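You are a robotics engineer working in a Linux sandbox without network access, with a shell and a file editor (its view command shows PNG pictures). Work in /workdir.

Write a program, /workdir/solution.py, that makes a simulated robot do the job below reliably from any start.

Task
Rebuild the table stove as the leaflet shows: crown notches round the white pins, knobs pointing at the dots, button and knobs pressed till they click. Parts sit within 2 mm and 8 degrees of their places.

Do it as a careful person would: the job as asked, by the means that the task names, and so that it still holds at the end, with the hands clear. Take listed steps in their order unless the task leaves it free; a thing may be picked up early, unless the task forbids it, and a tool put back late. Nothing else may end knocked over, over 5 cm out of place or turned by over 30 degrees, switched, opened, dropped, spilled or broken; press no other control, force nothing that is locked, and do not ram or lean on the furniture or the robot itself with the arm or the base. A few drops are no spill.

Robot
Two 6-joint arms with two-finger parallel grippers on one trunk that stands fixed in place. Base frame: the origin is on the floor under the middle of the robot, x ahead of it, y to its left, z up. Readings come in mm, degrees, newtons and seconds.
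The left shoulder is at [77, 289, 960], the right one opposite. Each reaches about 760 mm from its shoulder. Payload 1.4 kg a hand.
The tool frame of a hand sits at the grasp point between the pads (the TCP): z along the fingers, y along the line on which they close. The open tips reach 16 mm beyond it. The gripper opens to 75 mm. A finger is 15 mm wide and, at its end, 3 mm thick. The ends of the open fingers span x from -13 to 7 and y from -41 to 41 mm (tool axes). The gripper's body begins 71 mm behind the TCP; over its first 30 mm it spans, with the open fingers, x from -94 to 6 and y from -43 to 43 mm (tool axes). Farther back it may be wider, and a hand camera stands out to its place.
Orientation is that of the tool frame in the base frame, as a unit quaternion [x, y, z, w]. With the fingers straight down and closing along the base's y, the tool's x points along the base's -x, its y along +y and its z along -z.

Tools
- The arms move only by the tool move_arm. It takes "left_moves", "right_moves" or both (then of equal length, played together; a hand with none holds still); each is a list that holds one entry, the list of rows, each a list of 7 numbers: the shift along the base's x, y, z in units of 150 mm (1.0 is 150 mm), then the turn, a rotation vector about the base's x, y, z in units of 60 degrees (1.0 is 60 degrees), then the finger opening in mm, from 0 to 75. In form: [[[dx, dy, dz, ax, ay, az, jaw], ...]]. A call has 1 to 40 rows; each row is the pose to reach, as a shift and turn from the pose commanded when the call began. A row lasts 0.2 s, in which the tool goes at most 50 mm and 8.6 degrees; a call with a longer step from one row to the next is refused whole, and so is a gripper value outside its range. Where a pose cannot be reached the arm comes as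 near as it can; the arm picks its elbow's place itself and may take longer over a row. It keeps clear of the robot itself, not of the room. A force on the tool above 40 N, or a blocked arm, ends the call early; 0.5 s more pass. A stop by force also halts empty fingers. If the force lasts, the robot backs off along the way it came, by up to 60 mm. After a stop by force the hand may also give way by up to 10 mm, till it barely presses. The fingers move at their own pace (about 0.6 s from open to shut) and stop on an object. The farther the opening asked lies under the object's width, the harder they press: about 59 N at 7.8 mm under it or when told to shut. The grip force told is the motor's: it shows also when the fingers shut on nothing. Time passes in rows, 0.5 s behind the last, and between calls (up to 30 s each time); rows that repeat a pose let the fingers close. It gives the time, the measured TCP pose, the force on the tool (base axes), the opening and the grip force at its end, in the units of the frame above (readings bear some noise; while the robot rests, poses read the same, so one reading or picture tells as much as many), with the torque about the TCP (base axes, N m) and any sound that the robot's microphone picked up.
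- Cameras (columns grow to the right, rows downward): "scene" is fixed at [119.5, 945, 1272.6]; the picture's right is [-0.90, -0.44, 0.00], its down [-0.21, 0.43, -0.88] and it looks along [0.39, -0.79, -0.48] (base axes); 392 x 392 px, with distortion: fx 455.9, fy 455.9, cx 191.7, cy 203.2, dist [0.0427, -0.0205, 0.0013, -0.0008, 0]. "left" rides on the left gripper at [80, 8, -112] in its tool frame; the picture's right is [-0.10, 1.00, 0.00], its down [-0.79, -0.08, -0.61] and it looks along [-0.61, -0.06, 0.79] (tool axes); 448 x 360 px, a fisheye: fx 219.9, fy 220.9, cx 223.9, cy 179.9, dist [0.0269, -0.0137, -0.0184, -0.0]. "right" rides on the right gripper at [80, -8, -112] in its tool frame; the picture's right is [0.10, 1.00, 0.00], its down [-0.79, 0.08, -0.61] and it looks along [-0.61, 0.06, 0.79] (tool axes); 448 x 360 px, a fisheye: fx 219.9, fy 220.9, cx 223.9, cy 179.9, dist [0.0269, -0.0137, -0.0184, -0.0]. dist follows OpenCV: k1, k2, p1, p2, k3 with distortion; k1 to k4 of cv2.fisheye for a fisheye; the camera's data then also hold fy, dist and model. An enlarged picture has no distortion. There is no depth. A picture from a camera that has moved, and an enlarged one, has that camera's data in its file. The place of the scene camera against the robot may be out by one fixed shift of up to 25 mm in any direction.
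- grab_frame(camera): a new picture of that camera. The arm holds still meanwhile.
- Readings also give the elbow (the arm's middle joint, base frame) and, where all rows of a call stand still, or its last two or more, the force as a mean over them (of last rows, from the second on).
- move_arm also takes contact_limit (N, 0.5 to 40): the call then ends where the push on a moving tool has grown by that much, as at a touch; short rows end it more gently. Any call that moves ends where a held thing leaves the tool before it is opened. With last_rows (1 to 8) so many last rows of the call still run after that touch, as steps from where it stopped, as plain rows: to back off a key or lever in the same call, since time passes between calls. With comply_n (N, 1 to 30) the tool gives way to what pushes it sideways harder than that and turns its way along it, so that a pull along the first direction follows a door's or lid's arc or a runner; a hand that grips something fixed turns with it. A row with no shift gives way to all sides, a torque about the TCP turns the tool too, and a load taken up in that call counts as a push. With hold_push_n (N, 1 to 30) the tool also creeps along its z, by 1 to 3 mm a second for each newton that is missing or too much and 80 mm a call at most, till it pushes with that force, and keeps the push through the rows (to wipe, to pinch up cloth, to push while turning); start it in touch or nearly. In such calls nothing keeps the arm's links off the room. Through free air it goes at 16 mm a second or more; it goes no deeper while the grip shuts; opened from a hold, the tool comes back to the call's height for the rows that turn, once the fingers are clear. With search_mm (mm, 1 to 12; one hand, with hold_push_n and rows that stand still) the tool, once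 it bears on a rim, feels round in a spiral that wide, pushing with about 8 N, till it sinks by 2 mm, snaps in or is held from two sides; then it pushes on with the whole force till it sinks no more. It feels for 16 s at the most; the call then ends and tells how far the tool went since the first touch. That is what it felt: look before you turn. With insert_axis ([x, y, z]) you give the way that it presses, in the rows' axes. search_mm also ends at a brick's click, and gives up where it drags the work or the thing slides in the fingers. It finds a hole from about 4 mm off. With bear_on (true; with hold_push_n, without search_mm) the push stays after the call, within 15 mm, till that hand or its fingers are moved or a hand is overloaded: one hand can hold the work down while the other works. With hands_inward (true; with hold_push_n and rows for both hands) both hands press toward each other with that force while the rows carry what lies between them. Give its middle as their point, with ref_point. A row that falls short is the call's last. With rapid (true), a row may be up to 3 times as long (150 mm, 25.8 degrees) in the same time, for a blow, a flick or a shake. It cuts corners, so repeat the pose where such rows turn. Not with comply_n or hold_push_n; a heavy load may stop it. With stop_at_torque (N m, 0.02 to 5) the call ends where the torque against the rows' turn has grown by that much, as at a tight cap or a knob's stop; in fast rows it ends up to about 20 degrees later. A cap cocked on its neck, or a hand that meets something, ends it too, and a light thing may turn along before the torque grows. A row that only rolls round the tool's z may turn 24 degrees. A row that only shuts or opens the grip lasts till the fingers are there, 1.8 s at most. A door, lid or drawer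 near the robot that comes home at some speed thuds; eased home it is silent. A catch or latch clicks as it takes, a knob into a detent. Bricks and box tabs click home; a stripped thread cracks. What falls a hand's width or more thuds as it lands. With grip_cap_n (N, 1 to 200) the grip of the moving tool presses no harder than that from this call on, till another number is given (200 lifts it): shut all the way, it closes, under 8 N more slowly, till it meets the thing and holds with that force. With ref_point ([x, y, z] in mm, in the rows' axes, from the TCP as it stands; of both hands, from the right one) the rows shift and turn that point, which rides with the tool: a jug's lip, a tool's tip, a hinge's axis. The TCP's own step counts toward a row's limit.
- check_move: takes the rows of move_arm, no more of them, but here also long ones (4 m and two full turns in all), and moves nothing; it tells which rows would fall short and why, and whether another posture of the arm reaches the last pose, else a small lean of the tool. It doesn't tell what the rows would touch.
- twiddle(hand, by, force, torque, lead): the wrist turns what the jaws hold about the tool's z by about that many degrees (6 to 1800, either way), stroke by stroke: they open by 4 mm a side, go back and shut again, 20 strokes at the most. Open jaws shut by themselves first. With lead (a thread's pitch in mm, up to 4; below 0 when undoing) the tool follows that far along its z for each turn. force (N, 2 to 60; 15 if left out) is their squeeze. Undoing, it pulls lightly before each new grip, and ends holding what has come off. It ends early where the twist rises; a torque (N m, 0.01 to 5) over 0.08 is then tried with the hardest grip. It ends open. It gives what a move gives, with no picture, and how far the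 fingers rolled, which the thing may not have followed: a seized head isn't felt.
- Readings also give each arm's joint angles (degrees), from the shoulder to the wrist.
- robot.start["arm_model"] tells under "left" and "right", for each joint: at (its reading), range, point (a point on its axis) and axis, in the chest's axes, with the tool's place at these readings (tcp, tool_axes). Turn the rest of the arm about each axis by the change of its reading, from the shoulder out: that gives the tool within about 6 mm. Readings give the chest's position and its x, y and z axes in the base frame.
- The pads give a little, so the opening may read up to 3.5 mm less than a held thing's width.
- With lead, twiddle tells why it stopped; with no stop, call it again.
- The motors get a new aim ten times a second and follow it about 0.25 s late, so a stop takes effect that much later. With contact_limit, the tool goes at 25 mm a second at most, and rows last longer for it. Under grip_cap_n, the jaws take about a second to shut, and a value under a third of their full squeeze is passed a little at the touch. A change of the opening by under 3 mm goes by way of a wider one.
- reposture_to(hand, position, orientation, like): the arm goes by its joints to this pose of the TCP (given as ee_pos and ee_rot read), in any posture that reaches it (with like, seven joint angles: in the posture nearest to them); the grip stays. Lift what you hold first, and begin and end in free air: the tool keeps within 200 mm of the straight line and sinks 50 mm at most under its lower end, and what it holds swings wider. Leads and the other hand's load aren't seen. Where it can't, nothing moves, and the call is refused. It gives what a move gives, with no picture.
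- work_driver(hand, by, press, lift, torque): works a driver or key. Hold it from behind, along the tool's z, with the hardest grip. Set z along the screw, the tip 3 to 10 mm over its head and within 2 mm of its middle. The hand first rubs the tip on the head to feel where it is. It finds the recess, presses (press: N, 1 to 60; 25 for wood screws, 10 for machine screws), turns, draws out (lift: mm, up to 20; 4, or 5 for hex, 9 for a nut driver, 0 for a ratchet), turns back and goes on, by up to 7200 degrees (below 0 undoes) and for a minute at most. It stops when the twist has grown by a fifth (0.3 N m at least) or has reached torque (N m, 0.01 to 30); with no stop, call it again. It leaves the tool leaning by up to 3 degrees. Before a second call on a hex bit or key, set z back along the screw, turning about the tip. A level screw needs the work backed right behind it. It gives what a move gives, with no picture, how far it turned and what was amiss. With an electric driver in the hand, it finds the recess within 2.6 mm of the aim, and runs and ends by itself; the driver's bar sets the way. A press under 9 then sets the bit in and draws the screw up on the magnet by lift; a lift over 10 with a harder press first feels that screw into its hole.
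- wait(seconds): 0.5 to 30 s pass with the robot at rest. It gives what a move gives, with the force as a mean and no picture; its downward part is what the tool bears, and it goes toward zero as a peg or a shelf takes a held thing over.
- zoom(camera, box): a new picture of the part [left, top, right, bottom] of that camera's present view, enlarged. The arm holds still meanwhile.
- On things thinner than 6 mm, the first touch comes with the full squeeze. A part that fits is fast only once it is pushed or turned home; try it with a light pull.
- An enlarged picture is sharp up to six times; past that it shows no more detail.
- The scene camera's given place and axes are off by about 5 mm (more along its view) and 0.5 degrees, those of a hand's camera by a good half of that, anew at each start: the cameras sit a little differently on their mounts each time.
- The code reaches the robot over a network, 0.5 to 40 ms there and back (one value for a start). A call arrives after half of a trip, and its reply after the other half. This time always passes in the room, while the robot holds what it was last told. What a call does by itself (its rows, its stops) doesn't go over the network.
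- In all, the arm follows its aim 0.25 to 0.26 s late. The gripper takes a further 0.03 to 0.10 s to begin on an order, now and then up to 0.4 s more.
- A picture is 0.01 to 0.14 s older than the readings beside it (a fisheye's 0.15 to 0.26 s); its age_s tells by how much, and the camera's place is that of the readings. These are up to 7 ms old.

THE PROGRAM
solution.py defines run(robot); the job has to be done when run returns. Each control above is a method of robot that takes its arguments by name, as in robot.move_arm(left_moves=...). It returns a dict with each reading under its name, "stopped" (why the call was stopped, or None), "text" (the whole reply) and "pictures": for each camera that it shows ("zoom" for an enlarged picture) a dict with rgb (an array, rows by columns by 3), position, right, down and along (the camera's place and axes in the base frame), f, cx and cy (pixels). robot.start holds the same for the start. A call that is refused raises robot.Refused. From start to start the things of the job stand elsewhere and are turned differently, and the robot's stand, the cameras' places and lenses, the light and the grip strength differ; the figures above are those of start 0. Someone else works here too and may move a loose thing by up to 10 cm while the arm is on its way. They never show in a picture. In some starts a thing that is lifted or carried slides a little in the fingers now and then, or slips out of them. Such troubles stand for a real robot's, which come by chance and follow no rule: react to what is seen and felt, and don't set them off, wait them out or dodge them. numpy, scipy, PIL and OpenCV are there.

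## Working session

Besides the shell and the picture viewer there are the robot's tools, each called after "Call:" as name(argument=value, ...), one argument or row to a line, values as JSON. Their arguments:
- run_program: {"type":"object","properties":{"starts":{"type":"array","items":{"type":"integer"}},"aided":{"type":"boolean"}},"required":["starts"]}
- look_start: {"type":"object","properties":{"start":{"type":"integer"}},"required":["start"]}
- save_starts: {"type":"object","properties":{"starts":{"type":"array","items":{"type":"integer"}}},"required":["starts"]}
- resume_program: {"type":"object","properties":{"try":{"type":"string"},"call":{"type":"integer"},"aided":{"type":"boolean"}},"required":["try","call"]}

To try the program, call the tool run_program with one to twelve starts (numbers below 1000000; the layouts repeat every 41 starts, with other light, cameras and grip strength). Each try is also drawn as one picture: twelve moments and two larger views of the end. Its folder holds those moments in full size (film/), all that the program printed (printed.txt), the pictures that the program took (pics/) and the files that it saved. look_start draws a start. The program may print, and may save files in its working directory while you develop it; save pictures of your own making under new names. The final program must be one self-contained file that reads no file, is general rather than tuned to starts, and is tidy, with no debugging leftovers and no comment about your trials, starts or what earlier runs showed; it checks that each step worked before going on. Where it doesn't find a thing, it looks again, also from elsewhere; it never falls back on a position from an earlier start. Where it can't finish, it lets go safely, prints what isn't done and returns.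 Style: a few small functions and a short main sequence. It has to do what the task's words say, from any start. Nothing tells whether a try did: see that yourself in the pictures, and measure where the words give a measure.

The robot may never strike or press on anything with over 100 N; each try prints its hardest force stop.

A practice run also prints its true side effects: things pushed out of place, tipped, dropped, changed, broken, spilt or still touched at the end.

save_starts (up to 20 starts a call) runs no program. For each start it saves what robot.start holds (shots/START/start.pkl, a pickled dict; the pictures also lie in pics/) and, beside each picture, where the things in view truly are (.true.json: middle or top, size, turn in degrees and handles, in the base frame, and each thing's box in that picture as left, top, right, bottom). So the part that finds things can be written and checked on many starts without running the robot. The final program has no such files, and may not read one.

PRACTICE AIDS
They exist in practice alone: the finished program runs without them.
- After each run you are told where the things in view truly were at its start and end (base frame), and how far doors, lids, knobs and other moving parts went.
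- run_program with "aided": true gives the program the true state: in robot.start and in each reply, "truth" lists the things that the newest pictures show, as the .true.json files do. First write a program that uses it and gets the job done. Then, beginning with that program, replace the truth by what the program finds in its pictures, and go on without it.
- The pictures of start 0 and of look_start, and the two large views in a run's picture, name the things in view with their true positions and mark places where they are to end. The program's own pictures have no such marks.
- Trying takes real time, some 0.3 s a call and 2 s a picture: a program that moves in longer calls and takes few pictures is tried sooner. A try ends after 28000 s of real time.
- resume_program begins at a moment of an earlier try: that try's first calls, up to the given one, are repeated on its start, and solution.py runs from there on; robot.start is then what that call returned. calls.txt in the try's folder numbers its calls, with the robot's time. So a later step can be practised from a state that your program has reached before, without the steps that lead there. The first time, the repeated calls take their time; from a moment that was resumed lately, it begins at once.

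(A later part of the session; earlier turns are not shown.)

```bash
cd /workdir; cat dev/fit.py dev/dim1.py dev/dim2.py dev/explib2.py dev/e4.py dev/lay.py dev/mont.py
```

```text
from geo import *
class Shape:
    def __init__(s,pieces,gap=1.5):
        s.pieces=[(np.array(c,float),np.array(p,float)) for c,p in pieces]; X=[];Tn=[];I=[];sl=[];wl=[]
        for k,(c,p) in enumerate(s.pieces):
            q=np.roll(p,-1,0)
            for j,((r,z),(r1,z1)) in enumerate(zip(p,q)):
                if r>0:
                    a=np.linspace(0,2*np.pi,int(np.clip(2*np.pi*r/gap,16,90)),endpoint=False)
                    X.append(np.c_[c[0]+r*np.cos(a),c[1]+r*np.sin(a),0*a+z]);Tn.append(np.c_[-np.sin(a),np.cos(a),0*a]);I+=[(k,j,0)]*len(a)
                if z1-z>3 and r>0:
                    wl+=[(*c,r+t*(r1-r),z+t*(z1-z),(r1-r)/(z1-z),sg,k,j) for t in np.linspace(.15,.85,int((z1-z)/gap)+1) for sg in (1,-1)]
            zs=np.unique(p[:,1])
            for z0,z1 in zip(zs,zs[1:]):
                m=(z0+z1)/2; cr=(p[:,1]<m)!=(q[:,1]<m); f=lambda z:np.sort(p[cr,0]+(z-p[cr,1])/(q[cr,1]-p[cr,1])*(q[cr,0]-p[cr,0]))
                a,b=f(z0),f(z1); ri=max(a[0],b[0]); sl.append((*c,ri+.05 if ri else -1,min(a[-1],b[-1])-.05,z0+.02,z1-.02))
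        s.X=np.vstack(X);s.Tn=np.vstack(Tn);s.I=np.array(I);s.slabs=np.array(sl).T;s.walls=np.array(wl).reshape(-1,8).T
    def hidden(s,X,eye):
        cx,cy,ri,ro,z0,z1=s.slabs; d=eye-X; dz=np.where(abs(d[:,2:])<1e-6,1e-6,d[:,2:])
        a,b=(z0-X[:,2:])/dz,(z1-X[:,2:])/dz; t0=np.maximum(np.minimum(a,b),0); t1=np.minimum(np.maximum(a,b),1)
        x,y=X[:,:1]-cx,X[:,1:2]-cy; dx,dy=d[:,:1],d[:,1:2]; rad=lambda t:np.hypot(x+t*dx,y+t*dy)
        return ((t1>t0)&(rad(np.clip(-(x*dx+y*dy)/(dx*dx+dy*dy+1e-9),t0,t1))<ro)&(np.maximum(rad(t0),rad(t1))>ri)).any(1)
    def edges(s,eye):
        cx,cy,r,z,m,sg,k,j=s.walls; g=(r+m*(eye[2]-z))/np.hypot(eye[0]-cx,eye[1]-cy); ok=abs(g)<.95
        a=np.arctan2(eye[1]-cy,eye[0]-cx)+sg*np.arccos(np.clip(g,-1,1))
        X=np.vstack([s.X,np.c_[cx+r*np.cos(a),cy+r*np.sin(a),z][ok]]); Tn=np.vstack([s.Tn,np.c_[m*np.cos(a),m*np.sin(a),0*a+1][ok]]); I=np.vstack([s.I,np.c_[k,j,0*k+1][ok].astype(int)])
        ok=~s.hidden(X,eye)
        return X[ok],Tn[ok],I[ok]
def prep(C):
    if not hasattr(C,'img'): C.img=cv2.GaussianBlur(np.sqrt(C.rgb.astype(np.float32)+8),(0,0),0.8)
def pn(C,P,X,Tn):
    Xc=ap(P,X); uv=C.proj(Xc); t=C.proj(Xc+0.1*Tn@P[:3,:3].T)-uv; t/=np.linalg.norm(t,axis=1,keepdims=True)+1e-9
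    return uv,t,np.c_[t[:,1],-t[:,0]]
def match(C,uv,t,n,w):
    prep(C); st=max(0.5,w/12); s=np.arange(-np.ceil(w/st)-2,np.ceil(w/st)+3)*st; p=0
    for k in (-1.5,0,1.5):
        Q=(uv[:,None]+k*t[:,None]+s[:,None]*n[:,None]).astype(np.float32); p=p+cv2.remap(C.img,Q[...,0],Q[...,1],cv2.INTER_LINEAR,borderMode=cv2.BORDER_REPLICATE)/3
    g=np.linalg.norm(p[:,2:]-p[:,:-2],axis=2)/(2*st); s=s[2:-2]; a,b,c=g[:,:-2],g[:,1:-1],g[:,2:]
    sc=np.where((b>=a)&(b>c),np.minimum(b,0.6)*np.exp(-0.5*(s/(0.6*w))**2),0); i=sc.argmax(1); r=np.arange(len(i))
    a,b,c=a[r,i],b[r,i],c[r,i]; off=s[i]+st*np.clip(0.5*(a-c)/np.minimum(a-2*b+c,-1e-6),-.5,.5)
    H,W=C.img.shape[:2]; inside=(uv>3).all(1)&(uv<[W-4,H-4]).all(1)
    return off,np.where(inside&(sc[r,i]>0),np.clip((b-0.08)/0.4,0,1),0)
def step(x): return T(rv(x[:3]),x[3:])
def refine(C,shape,P,widths=(8,6,4,3,2,2),prior=(20,)*3+(50,)*3,mask=None):
    P0=P
    for w in widths:
        X,Tn,I=shape.edges(inv(P)[:3,3]); uv,t,n=pn(C,P,X,Tn); off,wt=match(C,uv,t,n,w)
        if mask is not None: wt=wt*mask(uv)
        J=np.stack([((C.proj(ap(P@step(e*.01),X))-uv)*n).sum(1)/.01 for e in np.eye(6)],1)
        D=inv(P0)@P; x0=np.r_[tov(D[:3,:3]),D[:3,3]]; x=np.zeros(6); L=np.diag(1/np.array(prior,float)**2)
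        for _ in range(5):
            W=wt/(1+((off-J@x)/(0.3*w))**2)/(0.3*w)**2/4; x=np.linalg.solve(J.T@(W[:,None]*J)+L,J.T@(W*off)-L@x0)
        P=P@step(x)
    return P,(X,I,uv,n,off,wt,J)
def draw(C,shape,P,scale=2,col=(255,0,255),im=None):
    if im is None: im=cv2.resize(C.rgb[...,::-1],None,fx=scale,fy=scale,interpolation=cv2.INTER_CUBIC)
    X,Tn,I=shape.edges(inv(P)[:3,3])
    for u in C.proj(ap(P,X)):
        if abs(u).max()<2000: cv2.circle(im,tuple(np.round(((u+.5)*scale-.5)*4).astype(int).tolist()),4,col,-1,cv2.LINE_AA,2)
    return im
def shift_search(C,shape,P,rng,blur=2):
    prep(C); im=cv2.GaussianBlur(C.img,(0,0),blur); gx=cv2.Sobel(im,-1,1,0)/8*blur; gy=cv2.Sobel(im,-1,0,1)/8*blur
    X,Tn,I=shape.edges(inv(P)[:3,3]); uv,t,n=pn(C,P,X,Tn); H,W=im.shape[:2]; sc=0; b=np.round(np.arctan2(n[:,1],n[:,0])/np.pi*8).astype(int)%8
    for k in range(8):
        a=k*np.pi/8; e=np.linalg.norm(gx*np.cos(a)+gy*np.sin(a),axis=2)-0.7*np.linalg.norm(-gx*np.sin(a)+gy*np.cos(a),axis=2); e=np.pad(np.clip(e,-.1,.3),2*rng)
        for u,v in np.round(uv[b==k]).astype(int):
            if -rng<=u<W+rng and -rng<=v<H+rng: sc=sc+e[v+rng:v+3*rng+1,u+rng:u+3*rng+1]
    v,u=np.unravel_index(np.argmax(sc),sc.shape); c=uv.mean(0); a=C.ray(c); b=C.ray(c+[u-rng,v-rng])
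    return T(rv(np.degrees(np.cross(a,b))))@P,sc.max()/len(X)
def dims(shape,data,fixed=()):
    # joint linear update of all (r,z) with the poses
    keys=[(k,j) for k,(c,p) in enumerate(shape.pieces) for j in range(len(p)) if p[j,0]>0]; nk=len(keys); A=[];b=[]
    for m,(C,P,(X,I,uv,n,off,wt,J)) in enumerate(data):
        M=np.zeros((len(X),2*nk+6*len(data))); M[:,2*nk+6*m:2*nk+6*m+6]=J
        cs=np.array([shape.pieces[k][0] for k in I[:,0]]); e=np.c_[X[:,:2]-cs,0*wt]; e/=np.linalg.norm(e,axis=1,keepdims=True)
        jr=((C.proj(ap(P,X+.01*e))-uv)*n).sum(1)/.01; jz=((C.proj(ap(P,X+[0,0,.01]))-uv)*n).sum(1)/.01
        for i,(k,j,sil) in enumerate(I):
            q=keys.index((k,j)); M[i,2*q]=jr[i]; M[i,2*q+1]=0 if sil else jz[i]
        w=np.sqrt(wt/(1+(off/0.8)**2)); A.append(M*w[:,None]); b.append(off*w)
    A=np.vstack(A);b=np.concatenate(b); lam=np.r_[np.ones(2*nk)*3,np.ones(6*len(data))*.01]
    for k,j,d in fixed: lam[2*keys.index((k,j))+d]=1e6
    x=np.linalg.solve(A.T@A+np.diag(lam),A.T@b); out=[(c,p.copy()) for c,p in shape.pieces]
    for q,(k,j) in enumerate(keys): out[k][1][j]+=x[2*q:2*q+2]
    return Shape(out)
from fit import *
from mont import mont
import glob,json,sys
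def load(f):
    P=json.load(open(f[:-4]+'.json')); P['rgb']=cv2.imread(f)[...,::-1].copy(); return Cam(P)
def crown(R,h,b,sp): return [(0,0),(sp-1,0),(sp,1),(sp,12),(R,12),(R,19),(R-1,20),(h,20),(h,24.5),(h-1.2,25.7),(b,25.7),(b,2),(0,2)]
SH={'large burner crown':crown(29,14.5,7.5,11),'small burner crown':crown(24,10,5,8),
'large flame ring':[(16,0),(21,0),(21,11),(15.2,11),(15.2,1)],'small flame ring':[(11.5,0),(16,0),(16,11),(10.7,11),(10.7,1)],
'large stove cap':[(0,0),(7,0),(7,6),(26,6),(26,10),(0,12)],'small stove cap':[(0,0),(4.5,0),(4.5,6),(21,6),(21,10),(0,12)],
'stove knob':[(0,0),(14,0),(14,3),(12,5),(11.5,19.5),(10.5,20.7),(0,20.7)],'spark button':[(0,0),(9,0),(9,15),(7.5,17),(0,17)]}
def cases(name):
    out=[]
    for run in ['004_start8','008_start1','008_start27']:
        L=pickle.load(open(f'/workdir/runs/{run}/log.pkl','rb'))
        for e in L:
            if e[0]=='pic' and e[2] is not None and e[1]=='right':
                C=Cam(e[3])
                for t in e[7]:
                    if t['name']==name and t['tilt']<2:
                        u=C.w2p(np.array(t['centre']))
                        if (u>40).all() and (u<408).all(): out.append((C,inv(C.T)@T(np.eye(3),[*t['centre'][:2],t['foot_top_z'][0]])))
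    return out
if __name__=='__main__':
  ims=[]
  for name in SH:
    sh=Shape([((0,0),SH[name])]); cs=cases(name); data=[]
    for C,P in cs:
        P=max((shift_search(C,sh,T(np.eye(3),P[:3,3]*k)@T(P[:3,:3]),140) for k in (.92,.96,1,1.04,1.08)),key=lambda a:a[1])[0]
        P,d=refine(C,sh,P,prior=(3,3,3,30,30,30)); data.append((C,P,d))
    if not data: continue
    jr=int(np.argmax(sh.pieces[0][1][:,0])); 
    for it in range(4):
        sh=dims(sh,data,[(0,jr+1,0),(0,jr+1,1)]); data=[(C,*refine(C,sh,P,(5,4,3),prior=(3,3,3,30,30,30))) for C,P,_ in data]
    print(name,len(data),np.round(sh.pieces[0][1],1).tolist())
    for C,P,_ in data[:2]: ims.append(draw(C,sh,P,1))
  mont(ims,'/workdir/v/m.png',4,0.9)
from fit import *
from mont import mont
from cal1 import stove_pose
P0=dict(a=45.25,by=88,sr=7.5,sh=5.5,si=4,sc=5.5,dr=47,bh=16,LR=21,SR=16,Lb=11.5,Sb=8.5,ch=1.4,pl=26,ps=21,pr=1.9,ph=32,kx=-115,ky=88,kr=3,kh=12,dx=-91,dot=2.5,bx=-115,br=3,bhh=10,sch=1.5,dh=0.4)
def stove(p):
    g=type('o',(),p); out=[]
    for b,R,bo,pin in ((g.by,g.LR,g.Lb,g.pl),(-g.by,g.SR,g.Sb,g.ps)):
        for sx in (1,-1):
            for sy in (1,-1): out.append(((sx*g.a,b+sy*g.a),[(0,0),(g.sr,0),(g.sr,g.sh),(g.sc,g.sh),(g.si,g.sh-g.sch),(g.si,.5),(0,.5)]))
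        out.append(((0,b),[(0,-1),(g.dr,g.dh),(0,g.dh)]))
        out.append(((0,b),[(0,0),(R,g.dh),(R,g.bh-.6),(R-.6,g.bh),(bo+g.ch,g.bh),(bo,g.bh-g.ch),(bo,1),(0,1)]))
        out.append(((pin,b),[(0,0),(g.pr,0.3),(g.pr,g.ph-1),(g.pr-1,g.ph),(0,g.ph)]))
        out.append(((g.kx,np.sign(b)*g.ky),[(0,0),(g.kr,0),(g.kr,g.kh-1.2),(g.kr-1.2,g.kh),(0,g.kh)]))
        out.append(((g.dx,np.sign(b)*g.ky),[(0,-1),(g.dot,0.1),(0,0.1)]))
    out.append(((g.bx,0),[(0,0),(g.br,0),(g.br,g.bhh-1.2),(g.br-1.2,g.bhh),(0,g.bhh)]))
    return out
if __name__=='__main__':
  data=[]; sh=Shape(stove(P0))
  for run,st,yaw in [('004_start8',(394,135),4),('008_start1',(436,181),1),('008_start27',(429,181),2)]:
    L=[e for e in pickle.load(open(f'/workdir/runs/{run}/log.pkl','rb')) if e[0]=='pic' and e[1]=='left']
    S0=T(rz(yaw),[st[0]+16,st[1],797])
    for e in L:
        if e[2] is not None: continue
        C=Cam(e[3])
        try: r=stove_pose(C,S0)
        except Exception: r=None
        if r is None: continue
        P,d=refine(C,sh,r[0],(3,2,1.5,1.5)); data.append([C,P,d])
        for z in L:
            if z[2] is not None and np.linalg.norm(z[4]-e[4])<1.5:
                C=Cam(z[3]); P2,d=refine(C,sh,shift_search(C,sh,P,12)[0],(10,8,6,4,3),prior=(.3,.3,.3,1,1,1)); data.append([C,P2,d])
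  print(len(data)); p=dict(P0); keys=[k for k in p if k!='by']
  for it in range(6):
    A=[];b=[]; base=stove(p)
    D=[[(np.array(c1)-c0,np.array(p1)-np.array(p0)) for (c0,p0),(c1,p1) in zip(base,stove({**p,k:p[k]+1}))] for k in keys]
    for m,(C,P,(X,I,uv,n,off,wt,J)) in enumerate(data):
        M=np.zeros((len(X),len(keys)+6*len(data))); M[:,len(keys)+6*m:len(keys)+6*m+6]=J
        cs=np.array([base[k][0] for k in I[:,0]]); e=np.c_[X[:,:2]-cs,0*wt]; e/=np.linalg.norm(e,axis=1,keepdims=True)
        G=np.stack([((C.proj(ap(P,X+.01*v))-uv)*n).sum(1)/.01 for v in np.eye(3)],1)
        for q in range(len(keys)):
            dX=np.array([np.r_[D[q][k][0],0 if s else D[q][k][1][j][1]] for k,j,s in I])+e*np.array([D[q][k][1][j][0] for k,j,s in I])[:,None]
            M[:,q]=(G*dX).sum(1)
        w=np.sqrt(wt/(1+(off/0.8)**2))*(0.3 if C.model else 1); A.append(M*w[:,None]); b.append(off*w)
    A=np.vstack(A);b=np.concatenate(b); x=np.linalg.solve(A.T@A+np.diag(np.r_[np.ones(len(keys))*2,np.ones(6*len(data))*.3]),A.T@b)
    for q,k in enumerate(keys): p[k]+=x[q]*1.3
    sh=Shape(stove(p)); data=[[C,*refine(C,sh,P,(2,1.5) if C.model else (7-it*.7,5-it*.4),prior=(1,1,1,3,3,3))] for C,P,_ in data]
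    print({k:round(float(v),1) for k,v in p.items()}) if it in (2,5) else 0
  mont([draw(C,sh,P,1) for C,P,_ in data if not C.model][1:13],'/workdir/v/m.png',4,0.9)
import numpy as np, cv2, pickle
from scipy.spatial.transform import Rotation as Rot
from scipy.optimize import least_squares
np.set_printoptions(precision=2, suppress=True, linewidth=170)
def rz(a): return Rot.from_euler('z',a,degrees=True).as_matrix()
def ry(a): return Rot.from_euler('y',a,degrees=True).as_matrix()
def rx(a): return Rot.from_euler('x',a,degrees=True).as_matrix()
def rv(v): return Rot.from_rotvec(np.array(v,float),degrees=True).as_matrix()
def tov(R): return Rot.from_matrix(R).as_rotvec(degrees=True)
def T(R=np.eye(3),p=(0,0,0)):
    M=np.eye(4); M[:3,:3]=R; M[:3,3]=p; return M
def ap(M,X): return np.asarray(X,float)@M[:3,:3].T+M[:3,3]
inv=np.linalg.inv
def ortho(R):
    u,_,v=np.linalg.svd(R); return u@v
class Cam:
    def __init__(s,P):
        s.rgb=P['rgb']; s.T=T(ortho(np.array([P['right'],P['down'],P['along']]).T),P['position'])
        s.f=np.array([P['f'],P.get('fy',P['f'])]); s.c=np.array([P['cx'],P['cy']]); s.model=P.get('model'); s.k=np.array(P.get('dist',[0]*5),float)
    def proj(s,X):
        X=np.asarray(X,float); k=s.k
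        if s.model=='fisheye':
            r=np.maximum(np.hypot(X[...,0],X[...,1]),1e-9); t=np.arctan2(r,X[...,2]); t2=t*t
            xy=X[...,:2]*(t*(1+t2*(k[0]+t2*(k[1]+t2*(k[2]+t2*k[3]))))/r)[...,None]
        else:
            xy=X[...,:2]/np.maximum(X[...,2:],1e-6)
            if s.model:
                x,y=xy[...,0],xy[...,1]; r2=x*x+y*y; g=1+r2*(k[0]+r2*(k[1]+r2*k[4]))
                xy=np.stack([x*g+2*k[2]*x*y+k[3]*(r2+2*x*x),y*g+k[2]*(r2+2*y*y)+2*k[3]*x*y],-1)
        return xy*s.f+s.c
    def ray(s,uv):
        m=(np.asarray(uv,float)-s.c)/s.f; k=s.k
        if s.model=='fisheye':
            d=np.maximum(np.linalg.norm(m,axis=-1),1e-9); t=d.copy()
            for _ in range(12):
                t2=t*t; t=d/(1+t2*(k[0]+t2*(k[1]+t2*(k[2]+t2*k[3]))))
            return np.concatenate([m*(np.sin(t)/d)[...,None],np.cos(t)[...,None]],-1)
        xy=m.copy()
        for _ in range(6 if s.model else 0):
            xy=xy+m-(s.proj(np.concatenate([xy,np.ones_like(xy[...,:1])],-1))-s.c)/s.f
        v=np.concatenate([xy,np.ones_like(xy[...,:1])],-1); return v/np.linalg.norm(v,axis=-1,keepdims=True)
    def w2p(s,X): return s.proj(ap(inv(s.T),X))
    def p2w(s,uv,z):
        d=s.ray(uv)@s.T[:3,:3].T; return s.T[:3,3]+d*((z-s.T[2,3])/d[...,2])[...,None]
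def blobs(g,thr,amin=6,amax=5000):
    n,lab,st,ce=cv2.connectedComponentsWithStats((g<thr).astype(np.uint8))
    out=[]
    for i in range(1,n):
        if amin<=st[i,4]<=amax:
            m=(lab==i).astype(np.uint8); c=max(cv2.findContours(m,cv2.RETR_EXTERNAL,cv2.CHAIN_APPROX_NONE)[0],key=len); M=cv2.moments(c)
            if M['m00']>0: out.append((M['m10']/M['m00'],M['m01']/M['m00'],M['m00'],st[i,2],st[i,3]))
    return np.array(out)
G0=np.array([60,300,20,960,264,245,60,74.2,166.2,44.])
def fk(side,q,G=G0,frames=False):
    s=1 if side=='left' else -1
    q1,q2,q4,q5,q6,q7=q if len(q)==6 else np.delete(q,2)
    F=[T(rz(-s*q1),[G[0],s*G[1],G[3]])]
    F.append(F[-1]@T(ry(q2),[G[2],0,0]))
    F.append(F[-1]@T(ry(q4-ELB),[0,0,G[4]]))
    F.append(F[-1]@T(ry(q5+ELB-90),[G[5],0,G[6]]))
    F.append(F[-1]@T(rz(s*(q6-90)*S6),[G[7],0,0]))
    F.append(F[-1]@T(rx(-s*q7*S7)))
    Tt=F[-1]@T(np.array([[0,0,1],[0,1,0],[-1,0,0.]]),[G[8],0,-G[9]])
    return (Tt,F) if frames else Tt
ELB=90;S6=1;S7=1
def ik(side,Tt):
    s=1 if side=='left' else -1
    R=Tt[:3,:3]; W=Tt[:3,3]-166.2*R[:,2]-44*R[:,0]-[60,s*300,960]
    ph=np.degrees(np.arctan2(W[1],W[0])); Rl=rz(-ph)@R; z=Rl[:,2]
    pitch=np.degrees(np.arctan2(-z[2],z[0])); yaw=np.degrees(np.arcsin(z[1]))
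    Rr=(ry(pitch)@rz(yaw)).T@Rl; roll=np.degrees(np.arctan2(Rr[2,1],Rr[1,1]))
    a=np.hypot(W[0],W[1])-20-74.2*np.cos(np.radians(pitch)); b=W[2]+74.2*np.sin(np.radians(pitch))
    l1,l2=264,np.hypot(245,60); d=np.hypot(a,b); c=(d*d-l1*l1-l2*l2)/(2*l1*l2)
    e=np.arccos(np.clip(c,-1,1)); q2=np.degrees(np.arctan2(a,b)-np.arctan2(l2*np.sin(e),l1+l2*np.cos(e)))
    q4=np.degrees(e+np.arctan2(60,245))
    return np.array([-s*ph,q2,q4,pitch+90-q2-q4,90+s*yaw,-s*roll]),l1+l2-d

import numpy as np, pickle, time
import cv2
from scipy.spatial.transform import Rotation as Rot
np.set_printoptions(precision=2, suppress=True, linewidth=160)
DOWN=np.array([[-1.,0,0],[0,1,0],[0,0,-1]])
def rz(a): return Rot.from_euler('z',a,degrees=True).as_matrix()
def ry(a): return Rot.from_euler('y',a,degrees=True).as_matrix()
def rx(a): return Rot.from_euler('x',a,degrees=True).as_matrix()
def tool(yaw,tilt=0): return rz(yaw)@ry(-tilt)@DOWN
LOG=[]
class Arm:
    def __init__(s,robot,side):
        s.robot=robot; s.side=side; s.take(robot.start); s.cp=s.p.copy(); s.cR=s.R.copy(); s.jaw=75
        s.mount=inv(T(s.R,s.p))@Cam(robot.start['pictures'][side]).T
    def take(s,r):
        s.r=r
        s.p=np.array(r[s.side+'_ee_pos']); s.R=Rot.from_quat(r[s.side+'_ee_rot']).as_matrix()
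        s.F=np.array(r[s.side+'_contact_force']); s.gap=r[s.side+'_finger_gap']; s.q=np.array(r[s.side+'_joint angles'])
    def go(s,p=None,R=None,jaw=None,step=40,turn=8,hold=1,**kw):
        p=s.cp if p is None else np.array(p,float); R=s.cR if R is None else R
        if jaw is not None: s.jaw=jaw
        d=p-s.cp; w=Rot.from_matrix(R@s.cR.T).as_rotvec(degrees=True)
        n=int(max(1,np.ceil(np.linalg.norm(d)/step),np.ceil(np.linalg.norm(w)/turn)))
        rows=[[*map(float,d*min(i/n,1)/150),*map(float,w*min(i/n,1)/60),float(s.jaw)] for i in range(1,n+1+hold)]
        r=s.robot.move_arm(**{s.side+'_moves':[rows]},**kw)
        s.take(r); s.cp=p.copy(); s.cR=R.copy()
        e=Rot.from_matrix(s.R@R.T).as_rotvec(degrees=True)
        if r['stopped'] or np.linalg.norm(s.p-p)>4: print(s.side,'cmd',p,'err',s.p-p,e,'F',s.F,'q',s.q,'gap',s.gap,'stop',r['stopped'])
        if r['stopped']: print(r['text'])
        LOG.append(('move',s.side,p,R,{k:v for k,v in r.items() if k!='pictures'}))
        return r
    def pic(s,box=None,cam=None):
        cam=cam or s.side
        r=s.robot.grab_frame(camera=cam) if box is None else s.robot.zoom(camera=cam,box=box)
        P=list(r['pictures'].values())[0]
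        LOG.append(('pic',cam,box,P,s.p.copy(),s.R.copy(),s.q.copy(),r.get('truth')))
        return P
def feasible(side,Tt):
    q,m=ik(side,Tt)
    return m>8 and -60<q[1]<100 and q[2]<160 and -80<q[3]<84 and abs(q[4]-90)<75 and abs(q[5])<110
def lookat(A,X,el,dist,half,P0,off=14,dyaw=0,zmin=0,pic=True):
    b=np.array([60,300 if A.side=='left' else -300]); X=np.array(X,float)
    ph=np.degrees(np.arctan2(*(X[:2]-b)[::-1]))+dyaw
    R=tool(ph,52.4-el+off); c=X-rz(ph)@[dist*np.cos(np.radians(el)),0,-dist*np.sin(np.radians(el))]
    p=c-R@[80,8 if A.side=='left' else -8,-112]
    if not feasible(A.side,T(R,p)) or p[2]<zmin or c[0]<175: print('skip',X,el,p,c,ik(A.side,T(R,p))); return
    if np.linalg.norm(p-A.cp)>30:
        z=max(p[2],A.cp[2],900); A.go([*A.cp[:2],z],hold=0); A.go([*p[:2],z],R,hold=0)
    A.go(p,R)
    if pic: return shot(A,X,half,P0)
def shot(A,X,half,P0):
    C=Cam(P0); C.T=T(A.R,A.p)@A.mount; u,v=C.w2p(np.array(X,float))
    u=float(np.clip(u,half,448-half)); v=float(np.clip(v,half,360-half))
    return A.pic([u-half,v-half,u+half,v+half])
def save():
    pickle.dump(LOG,open('log.pkl','wb'))
def run(robot):
    L=Arm(robot,'left'); R=Arm(robot,'right')
    LOG.append(('start',{k:v for k,v in robot.start.items()}))
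    th=robot.start['truth']; TT={t['name']:t for t in th}
    c=np.array(TT['table stove']['centre'])+[18,0,12]
    PL=robot.start['pictures']['left']; PR=robot.start['pictures']['right']
    for y in (88,-88):
        for el in (22,50):
            lookat(L,c+[0,y,15],el,170,38,PL,zmin=845,dyaw=-40 if y>0 else 0); L.pic()
    lookat(L,c+[-115,-88,5],35,170,38,PL,zmin=835); L.pic()
    for t in th:
        if t['name']=='stove pan support' and t['centre'][0]>450:
            for el in (25,55): lookat(L,t['centre'],el,230,75,PL,zmin=830)
    L.go([300,400,980],tool(20,10))
    for t in th:
        if t['size'][0]<60:
            print(t['name'])
            for el in (25,50): lookat(R,t['centre'],el,190,42,PR,zmin=810,dyaw=0 if t['centre'][0]>400 else (-60 if t['centre'][1]<-200 else 40))
    save()
import json,numpy as np
def layout(s):
    T={}
    for c in ['scene','left','right']:
        for t in json.load(open(f'/workdir/shots/{s}/pics/000_{c}.true.json'))['things']:
            T[(t['name'],tuple(t['centre']))]=t
    return [T[k] for k in sorted(T)]
if __name__=='__main__':
    ab={'large burner crown':'LC','small burner crown':'SC','large flame ring':'LR','small flame ring':'SR','large stove cap':'LK','small stove cap':'SK','stove knob':'KN','spark button':'BT','stove pan support':'PS'}
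    for s in range(31):
        L=layout(s); o=f'{s:2d} '
        st=[t for t in L if t['name']=='table stove'][0]
        c=np.array(st['centre'][:2])
        def d(p): return int(np.hypot(p[0]-60,p[1]-300)),int(np.hypot(p[0]-60,p[1]+300))
        o+=f"stove {c} {st['yaw']} Lb{d(c+[35,88])} Sb{d(c+[35,-88])} | "
        for t in L:
            if t['name'] in ab:
                dl,dr=d(t['centre']); o+=f"{ab[t['name']]}:{dl if ab[t['name']]=='PS' else dr}"+(f"/t{t['tilt']}" if t['tilt']>1 else '')+' '
        print(o, len([t for t in L if t['name'] in ab]))
    for n in ab:
        P=np.array([t['centre'] for s in range(31) for t in layout(s) if t['name']==n]); print(n,P.min(0),P.max(0))
    for n in ['stove leaflet','burner board','support board']:
        print(n,[(s,[int(a-b) for a,b in zip(t['centre'][:2],[u for u in layout(s) if u['name']=='table stove'][0]['centre'])],t['yaw']) for s in range(31) for t in layout(s) if t['name']==n])
import cv2,numpy as np,sys,glob
def mont(ims,out,cols=3,scale=1.0,labels=None):
    ims=[cv2.resize(i,None,fx=scale,fy=scale,interpolation=cv2.INTER_CUBIC if scale>1 else cv2.INTER_AREA) if scale!=1 else i.copy() for i in ims]
    H=max(i.shape[0] for i in ims);W=max(i.shape[1] for i in ims)
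    rows=(len(ims)+cols-1)//cols
    m=np.zeros((rows*H,cols*W,3),np.uint8)
    for k,i in enumerate(ims):
        if labels: cv2.putText(i,labels[k],(4,14),cv2.FONT_HERSHEY_SIMPLEX,0.45,(0,255,255),1)
        m[k//cols*H:k//cols*H+i.shape[0],k%cols*W:k%cols*W+i.shape[1]]=i
    cv2.imwrite(out,m)
if __name__=='__main__':
    cols=int(sys.argv[1]); sc=float(sys.argv[2]); fs=sys.argv[3:]
    mont([cv2.imread(f) for f in fs],'/workdir/v/m.png',cols,sc,[f.split('/')[-1][:-4] for f in fs])
```

View /workdir/start0/pics/000_scene.png

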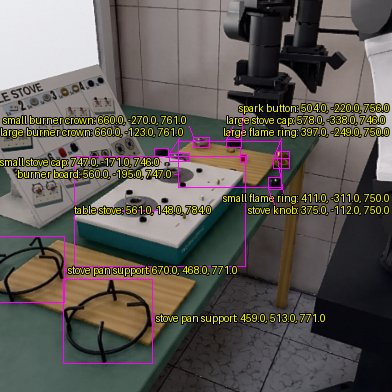

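```bash
cd /workdir; python3 dev/lay.py | head -45; cat shots/0/pics/000_scene.true.json | head -80; ls runs/008_start1 runs/008_start1/pics; ls pics
```

```text
 0 stove [561. 148.] -90.0 Lb(539, 758) Sb(587, 645) | LC:625 LR:340/t12 LK:519 SC:600 SR:351/t17 SK:699 BT:451 KN:366 KN:475 PS:452/t5 PS:632/t5  11
 1 stove [436. 181.] -89.0 Lb(412, 701) Sb(460, 568) | LC:498 LR:396 LK:302 SC:479 SR:400 SK:304 BT:328/t87 KN:251 KN:363 PS:384/t5 PS:543/t5  11
 2 stove [502. 239.] -90.0 Lb(477, 787) Sb(499, 656) | LC:606 LR:659 LK:468 SC:535 SR:439 SK:398 BT:251 KN:355/t21 KN:336 PS:337/t12 PS:608/t5  11
 3 stove [429.  86.] -86.0 Lb(423, 622) Sb(504, 502) | LC:527/t32 LR:311 LK:340 SC:418 SR:439 SK:286 BT:261 KN:170 KN:227 PS:275/t4 PS:473/t5  11
 4 stove [535.  80.] -90.0 Lb(526, 692) Sb(595, 587) | LC:563 LR:376 LK:353 SC:525 SR:300 SK:418 BT:410 KN:296/t21 KN:416 PS:344 PS:602/t5  11
 5 stove [384. 242.] -90.0 Lb(360, 725) Sb(387, 578) | LC:516 LR:411 LK:470 SC:445 SR:449 SK:239/t6 BT:279 KN:289 KN:360 PS:309 PS:480/t5  11
 6 stove [565. 139.] -91.0 Lb(544, 754) Sb(594, 644) | LC:619 LR:373 LK:633/t4 SC:543 SR:437 SK:323 BT:501 KN:427 KN:474 PS:426/t4 PS:669  11
 7 stove [504. 177.] -92.0 Lb(480, 740) Sb(523, 617) | LC:541 LR:644 LK:401 SC:448 SR:673 SK:260/t6 BT:475 KN:344/t20 KN:367 PS:425/t5 PS:582/t5  11
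 8 stove [394. 135.] -86.0 Lb(376, 640) Sb(447, 506) | LC:445 LR:235 LK:446 SC:405 SR:303 SK:267 BT:187 KN:157 KN:248 PS:254 PS:466/t5  11
 9 stove [559. 128.] -90.0 Lb(540, 742) Sb(593, 633) | LC:604 LR:359 LK:486 SC:565 SR:279 SK:524 BT:353 KN:417 KN:427 PS:332 PS:549/t5  11
10 stove [463. 177.] -87.0 Lb(439, 714) Sb(486, 585) | LR:596 LK:334 SC:528 SR:329 SK:287 BT:372 KN:250 KN:418 PS:329 PS:548/t5  10
11 stove [435. 230.] -90.0 Lb(410, 741) Sb(439, 602) | LC:520 LR:395 LK:496 SC:475 SR:593 SK:427/t31 BT:232 KN:304 KN:359 PS:347 PS:563/t4  11
12 stove [431. 132.] -93.0 Lb(413, 659) Sb(479, 532) | LC:483 LR:564 LK:219/t4 SC:436 SR:570 SK:350 BT:219 KN:301 KN:288 PS:387 PS:568/t5  11
13 stove [557. 165.] -90.0 Lb(534, 767) Sb(576, 652) | LC:552 LR:541/t16 LK:457/t24 SC:668 SR:477 SK:386/t27 BT:293 KN:431 KN:408 PS:395 PS:649/t5  11
14 stove [443. 187.] -92.0 Lb(418, 710) Sb(463, 577) | LC:561 LR:223 LK:190 SC:691 SR:385 SK:408/t6 BT:347 KN:332 KN:382 PS:355/t4 PS:514  11
15 stove [353. 128.] -91.0 Lb(338, 611) Sb(418, 472) | LC:381 LR:464/t14 LK:225 SC:387 SR:158/t28 SK:185/t6 BT:257 KN:290 KN:268 PS:317/t5 PS:452  11
16 stove [486. 122.] -87.0 Lb(469, 687) Sb(532, 569) | LC:558 LR:372 LK:368 SC:496 SR:471 SK:237 BT:282 KN:310 KN:359 PS:366/t5 PS:550/t5  11
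17 stove [485. 130.] -90.0 Lb(467, 692) Sb(527, 573) | LC:522 LR:365 LK:256/t23 SC:524 SR:491 SK:421 BT:319 KN:258 KN:381 PS:373/t5 PS:573/t5  11
18 stove [522. 185.] 91.0 Lb(497, 758) Sb(536, 636) | LC:560 LR:330/t11 LK:474/t2 SC:554 SR:535 SK:686 BT:494 KN:277 KN:413 PS:430/t5 PS:606/t5  11
19 stove [554. 185.] -178.0 Lb(529, 779) Sb(566, 661) | LC:616 LR:485 LK:528 SC:619 SR:365/t29 SK:696 BT:418 KN:363 KN:414 PS:431/t5 PS:651/t5  11
20 stove [499. 144.] -89.0 Lb(478, 712) Sb(533, 592) | LC:579 LR:258 LK:306 SC:668 SR:411 SK:412/t6 BT:334 KN:304/t29 KN:404 PS:405/t5 PS:609/t5  11
21 stove [488.  78.] -87.0 Lb(482, 656) Sb(557, 546) | LC:530 LR:533 LK:373 SC:493 SR:640 SK:267 BT:360 KN:235 KN:249 PS:307/t5 PS:512  11
22 stove [435. 230.] -90.0 Lb(410, 741) Sb(439, 602) | LC:485 LR:414 LK:575 SC:481 SR:410 SK:560 BT:353 KN:249 KN:326 PS:327/t5 PS:530  11
23 stove [420. 178.] 85.0 Lb(396, 690) Sb(447, 555) | LC:549 LR:338 LK:505 SC:613 SR:314/t16 SK:477/t27 BT:279 KN:297 KN:378 PS:404/t5 PS:605/t5  11
24 stove [578. 193.] -91.0 Lb(553, 802) Sb(586, 685) | LR:666/t21 LK:449 SC:670 SR:492 SK:475 BT:366 KN:372 KN:412 PS:420/t5 PS:611  10
25 stove [600. 125.] -91.0 Lb(581, 770) Sb(632, 666) | LC:545 LR:345/t15 LK:561 SC:561 SR:524 SK:370 BT:411 KN:358 KN:433 PS:401 PS:664/t4  11
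26 stove [485. 130.] -90.0 Lb(467, 692) Sb(527, 573) | LC:507 LR:241/t13 LK:443/t29 SC:664 SR:335/t21 SK:583 BT:281 KN:312 KN:378 PS:353/t5 PS:480  11
27 stove [429. 181.] -88.0 Lb(405, 697) Sb(453, 563) | LC:552 LR:447 LK:353 SC:434 SR:227/t20 SK:242/t6 BT:279 KN:290 KN:437/t88 PS:312/t5 PS:588/t5  11
28 stove [493. 280.] -91.0 Lb(472, 815) Sb(480, 679) | LC:597 LR:295/t16 LK:505/t2 SC:593 SR:522 SK:634 BT:373 KN:434 KN:431 PS:447/t4 PS:650/t4  11
29 stove [477. 226.] -90.0 Lb(452, 762) Sb(480, 629) | LC:538 LR:265 LK:419 SC:574 SR:635 SK:434 BT:296 KN:285 KN:427 PS:373 PS:602/t4  11
30 stove [509. 237.] 86.0 Lb(484, 790) Sb(507, 660) | LC:554 LR:528 LK:316/t20 SC:515 SR:352 SK:684 BT:427 KN:445 KN:510 PS:518/t5 PS:658/t5  11
large burner crown [ 400. -234.  753.] [662.  27. 761.]
small burner crown [ 432. -414.  753.] [ 735. -115.  761.]
large flame ring [ 256. -447.  745.] [709.  65. 753.]
small flame ring [ 212. -381.  745.] [723. 153. 753.]
large stove cap [ 184. -338.  746.] [693. 241. 760.]
small stove cap [ 205. -315.  746.] [747.  27. 759.]
stove knob [ 188. -323.  750.] [522.  47. 758.]
spark button [ 238. -383.  748.] [ 555. -145.  756.]
stove pan support [245. 370. 770.] [706. 650. 775.]
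stove leaflet [(1, [251, -14], -90.0), (5, [272, -22], -87.0), (8, [262, -17], -90.0), (11, [247, -45], -90.0), (15, [302, -45], -93.0), (22, [270, -17], -88.0)]
burner board [(0, [-1, -343], -90.0), (1, [-26, -326], -90.0), (2, [-42, -334], -90.0), (3, [-19, -331], -90.0), (4, [-25, -325], -90.0), (5, [-23, -334], -92.0), (6, [-5, -334], -90.0), (7, [-44, -322], -90.0), (8, [-34, -330], -90.0), (9, [-49, -323], -90.0), (10, [-3, -322], -90.0), (11, [-25, -325], -90.0), (12, [-21, -327], -90.0), (13, [-47, -310], -90.0), (14, [-33, -332], -90.0), (15, [7, -323], -90.0), (16, [-26, -317], -90.0), (17, [-25, -325], -90.0), (18, [-12, -330], -90.0), (19, [0, -374], -93.0), (20, [-39, -339], -90.0), (21, [-28, -323], -90.0), (22, [-25, -325], -90.0), (23, [40, -323], -90.0), (26, [-25, -325], -90.0), (27, [-19, -326], -90.0), (28, [-33, -325], -90.0), (29, [-17, -321], -90.0), (30, [1, -332], -90.0)]
support board [(1, [-12, 297], -90.0), (3, [-26, 306], -94.0), (5, [-37, 304], -97.0), (7, [-31, 303], -90.0), (8, [-19, 312], -92.0), (10, [-3, 303], -90.0), (11, [-20, 292], -90.0), (14, [-29, 298], -92.0), (16, [-32, 292], -89.0), (21, [-40, 303], -90.0), (22, [-16, 312], -84.0), (23, [40, 302], -90.0), (28, [-29, 288], -88.0), (30, [-13, 308], -87.0)]
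{"time_s": 0.0, "things": [{"name": "table stove", "centre": [561.0, 148.0, 784.0], "size": [360.0, 260.0, 89.0], "yaw": -90.0, "tilt": 0, "foot_top_z": [740.0, 829.0], "box": [74, 156, 245, 266]}, {"name": "large burner crown", "centre": [660.0, -123.0, 761.0], "size": [58.0, 58.0, 26.0], "yaw": 60.0, "tilt": 0, "foot_top_z": [748.0, 773.0], "box": [169, 153, 189, 161]}, {"name": "large flame ring", "centre": [397.0, -249.0, 750.0], "size": [42.0, 42.0, 11.0], "yaw": -180.0, "tilt": 12, "foot_top_z": [740.0, 760.0], "box": [273, 158, 289, 168]}, {"name": "large stove cap", "centre": [578.0, -338.0, 746.0], "size": [52.0, 52.0, 12.0], "yaw": 42.0, "tilt": 0, "foot_top_z": [740.0, 752.0], "box": [226, 139, 241, 147]}, {"name": "stove pan support", "centre": [670.0, 468.0, 771.0], "size": [135.0, 135.0, 53.0], "yaw": -28.0, "tilt": 5, "foot_top_z": [738.0, 803.0], "box": [-13, 236, 64, 302]}, {"name": "small burner crown", "centre": [660.0, -270.0, 761.0], "size": [48.0, 48.0, 26.0], "yaw": -160.0, "tilt": 0, "foot_top_z": [748.0, 773.0], "box": [193, 137, 209, 147]}, {"name": "small flame ring", "centre": [411.0, -311.0, 750.0], "size": [32.0, 32.0, 11.0], "yaw": -135.0, "tilt": 17, "foot_top_z": [740.0, 761.0], "box": [277, 151, 289, 158]}, {"name": "small stove cap", "centre": [747.0, -171.0, 746.0], "size": [42.0, 42.0, 12.0], "yaw": 129.0, "tilt": 0, "foot_top_z": [740.0, 752.0], "box": [154, 148, 168, 156]}, {"name": "stove pan support", "centre": [459.0, 513.0, 771.0], "size": [135.0, 135.0, 53.0], "yaw": 162.0, "tilt": 5, "foot_top_z": [738.0, 803.0], "box": [63, 279, 152, 363]}, {"name": "stove knob", "centre": [489.0, -94.0, 758.0], "size": [28.0, 28.0, 21.0], "yaw": 75.0, "tilt": 0, "foot_top_z": [748.0, 769.0]}, {"name": "stove knob", "centre": [375.0, -112.0,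 750.0], "size": [28.0, 28.0, 21.0], "yaw": 27.0, "tilt": 0, "foot_top_z": [740.0, 761.0], "box": [268, 177, 281, 189]}, {"name": "spark button", "centre": [504.0, -220.0, 756.0], "size": [18.0, 18.0, 17.0], "yaw": -169.0, "tilt": 0, "foot_top_z": [748.0, 765.0], "box": [240, 154, 246, 162]}, {"name": "burner board", "centre": [560.0, -195.0, 747.0], "size": [220.0, 290.0, 15.0], "yaw": -90.0, "tilt": 0, "foot_top_z": [740.0, 755.0], "box": [178, 141, 281, 187]}]}runs/008_start1:
calls.txt
film
film.png
log.pkl
pics
printed.txt
solution.py

runs/008_start1/pics:
000_left.json
000_left.png
000_right.json
000_right.png
000_scene.json
000_scene.png
004_zoom.json
004_zoom.png
005_left.json
005_left.png
008_zoom.json
008_zoom.png
009_left.json
009_left.png
013_zoom.json
013_zoom.png
014_left.json
014_left.png
017_zoom.json
017_zoom.png
018_left.json
018_left.png
022_zoom.json
022_zoom.png
023_left.json
023_left.png
028_zoom.json
028_zoom.png
034_zoom.json
034_zoom.png
036_zoom.json
036_zoom.png
041_zoom.json
041_zoom.png
046_zoom.json
046_zoom.png
050_zoom.json
050_zoom.png
055_zoom.json
055_zoom.png
060_zoom.json
060_zoom.png
```

```bash
cd /workdir; python3 dev/mont.py 5 0.8 runs/008_start1/pics/0{04,08,13,17,22,28,34,36,41,46,50,55,60}_zoom.png runs/008_start1/pics/005_left.png runs/008_start1/pics/009_left.png; cp v/m.png v/m1.png;  python3 dev/mont.py 5 0.8 runs/008_start27/pics/*_zoom.png; cp v/m.png v/m2.png; python3 dev/mont.py 6 0.7 runs/004_start8/pics/*.png; cp v/m.png v/m3.png
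```

```text
(no output)
```

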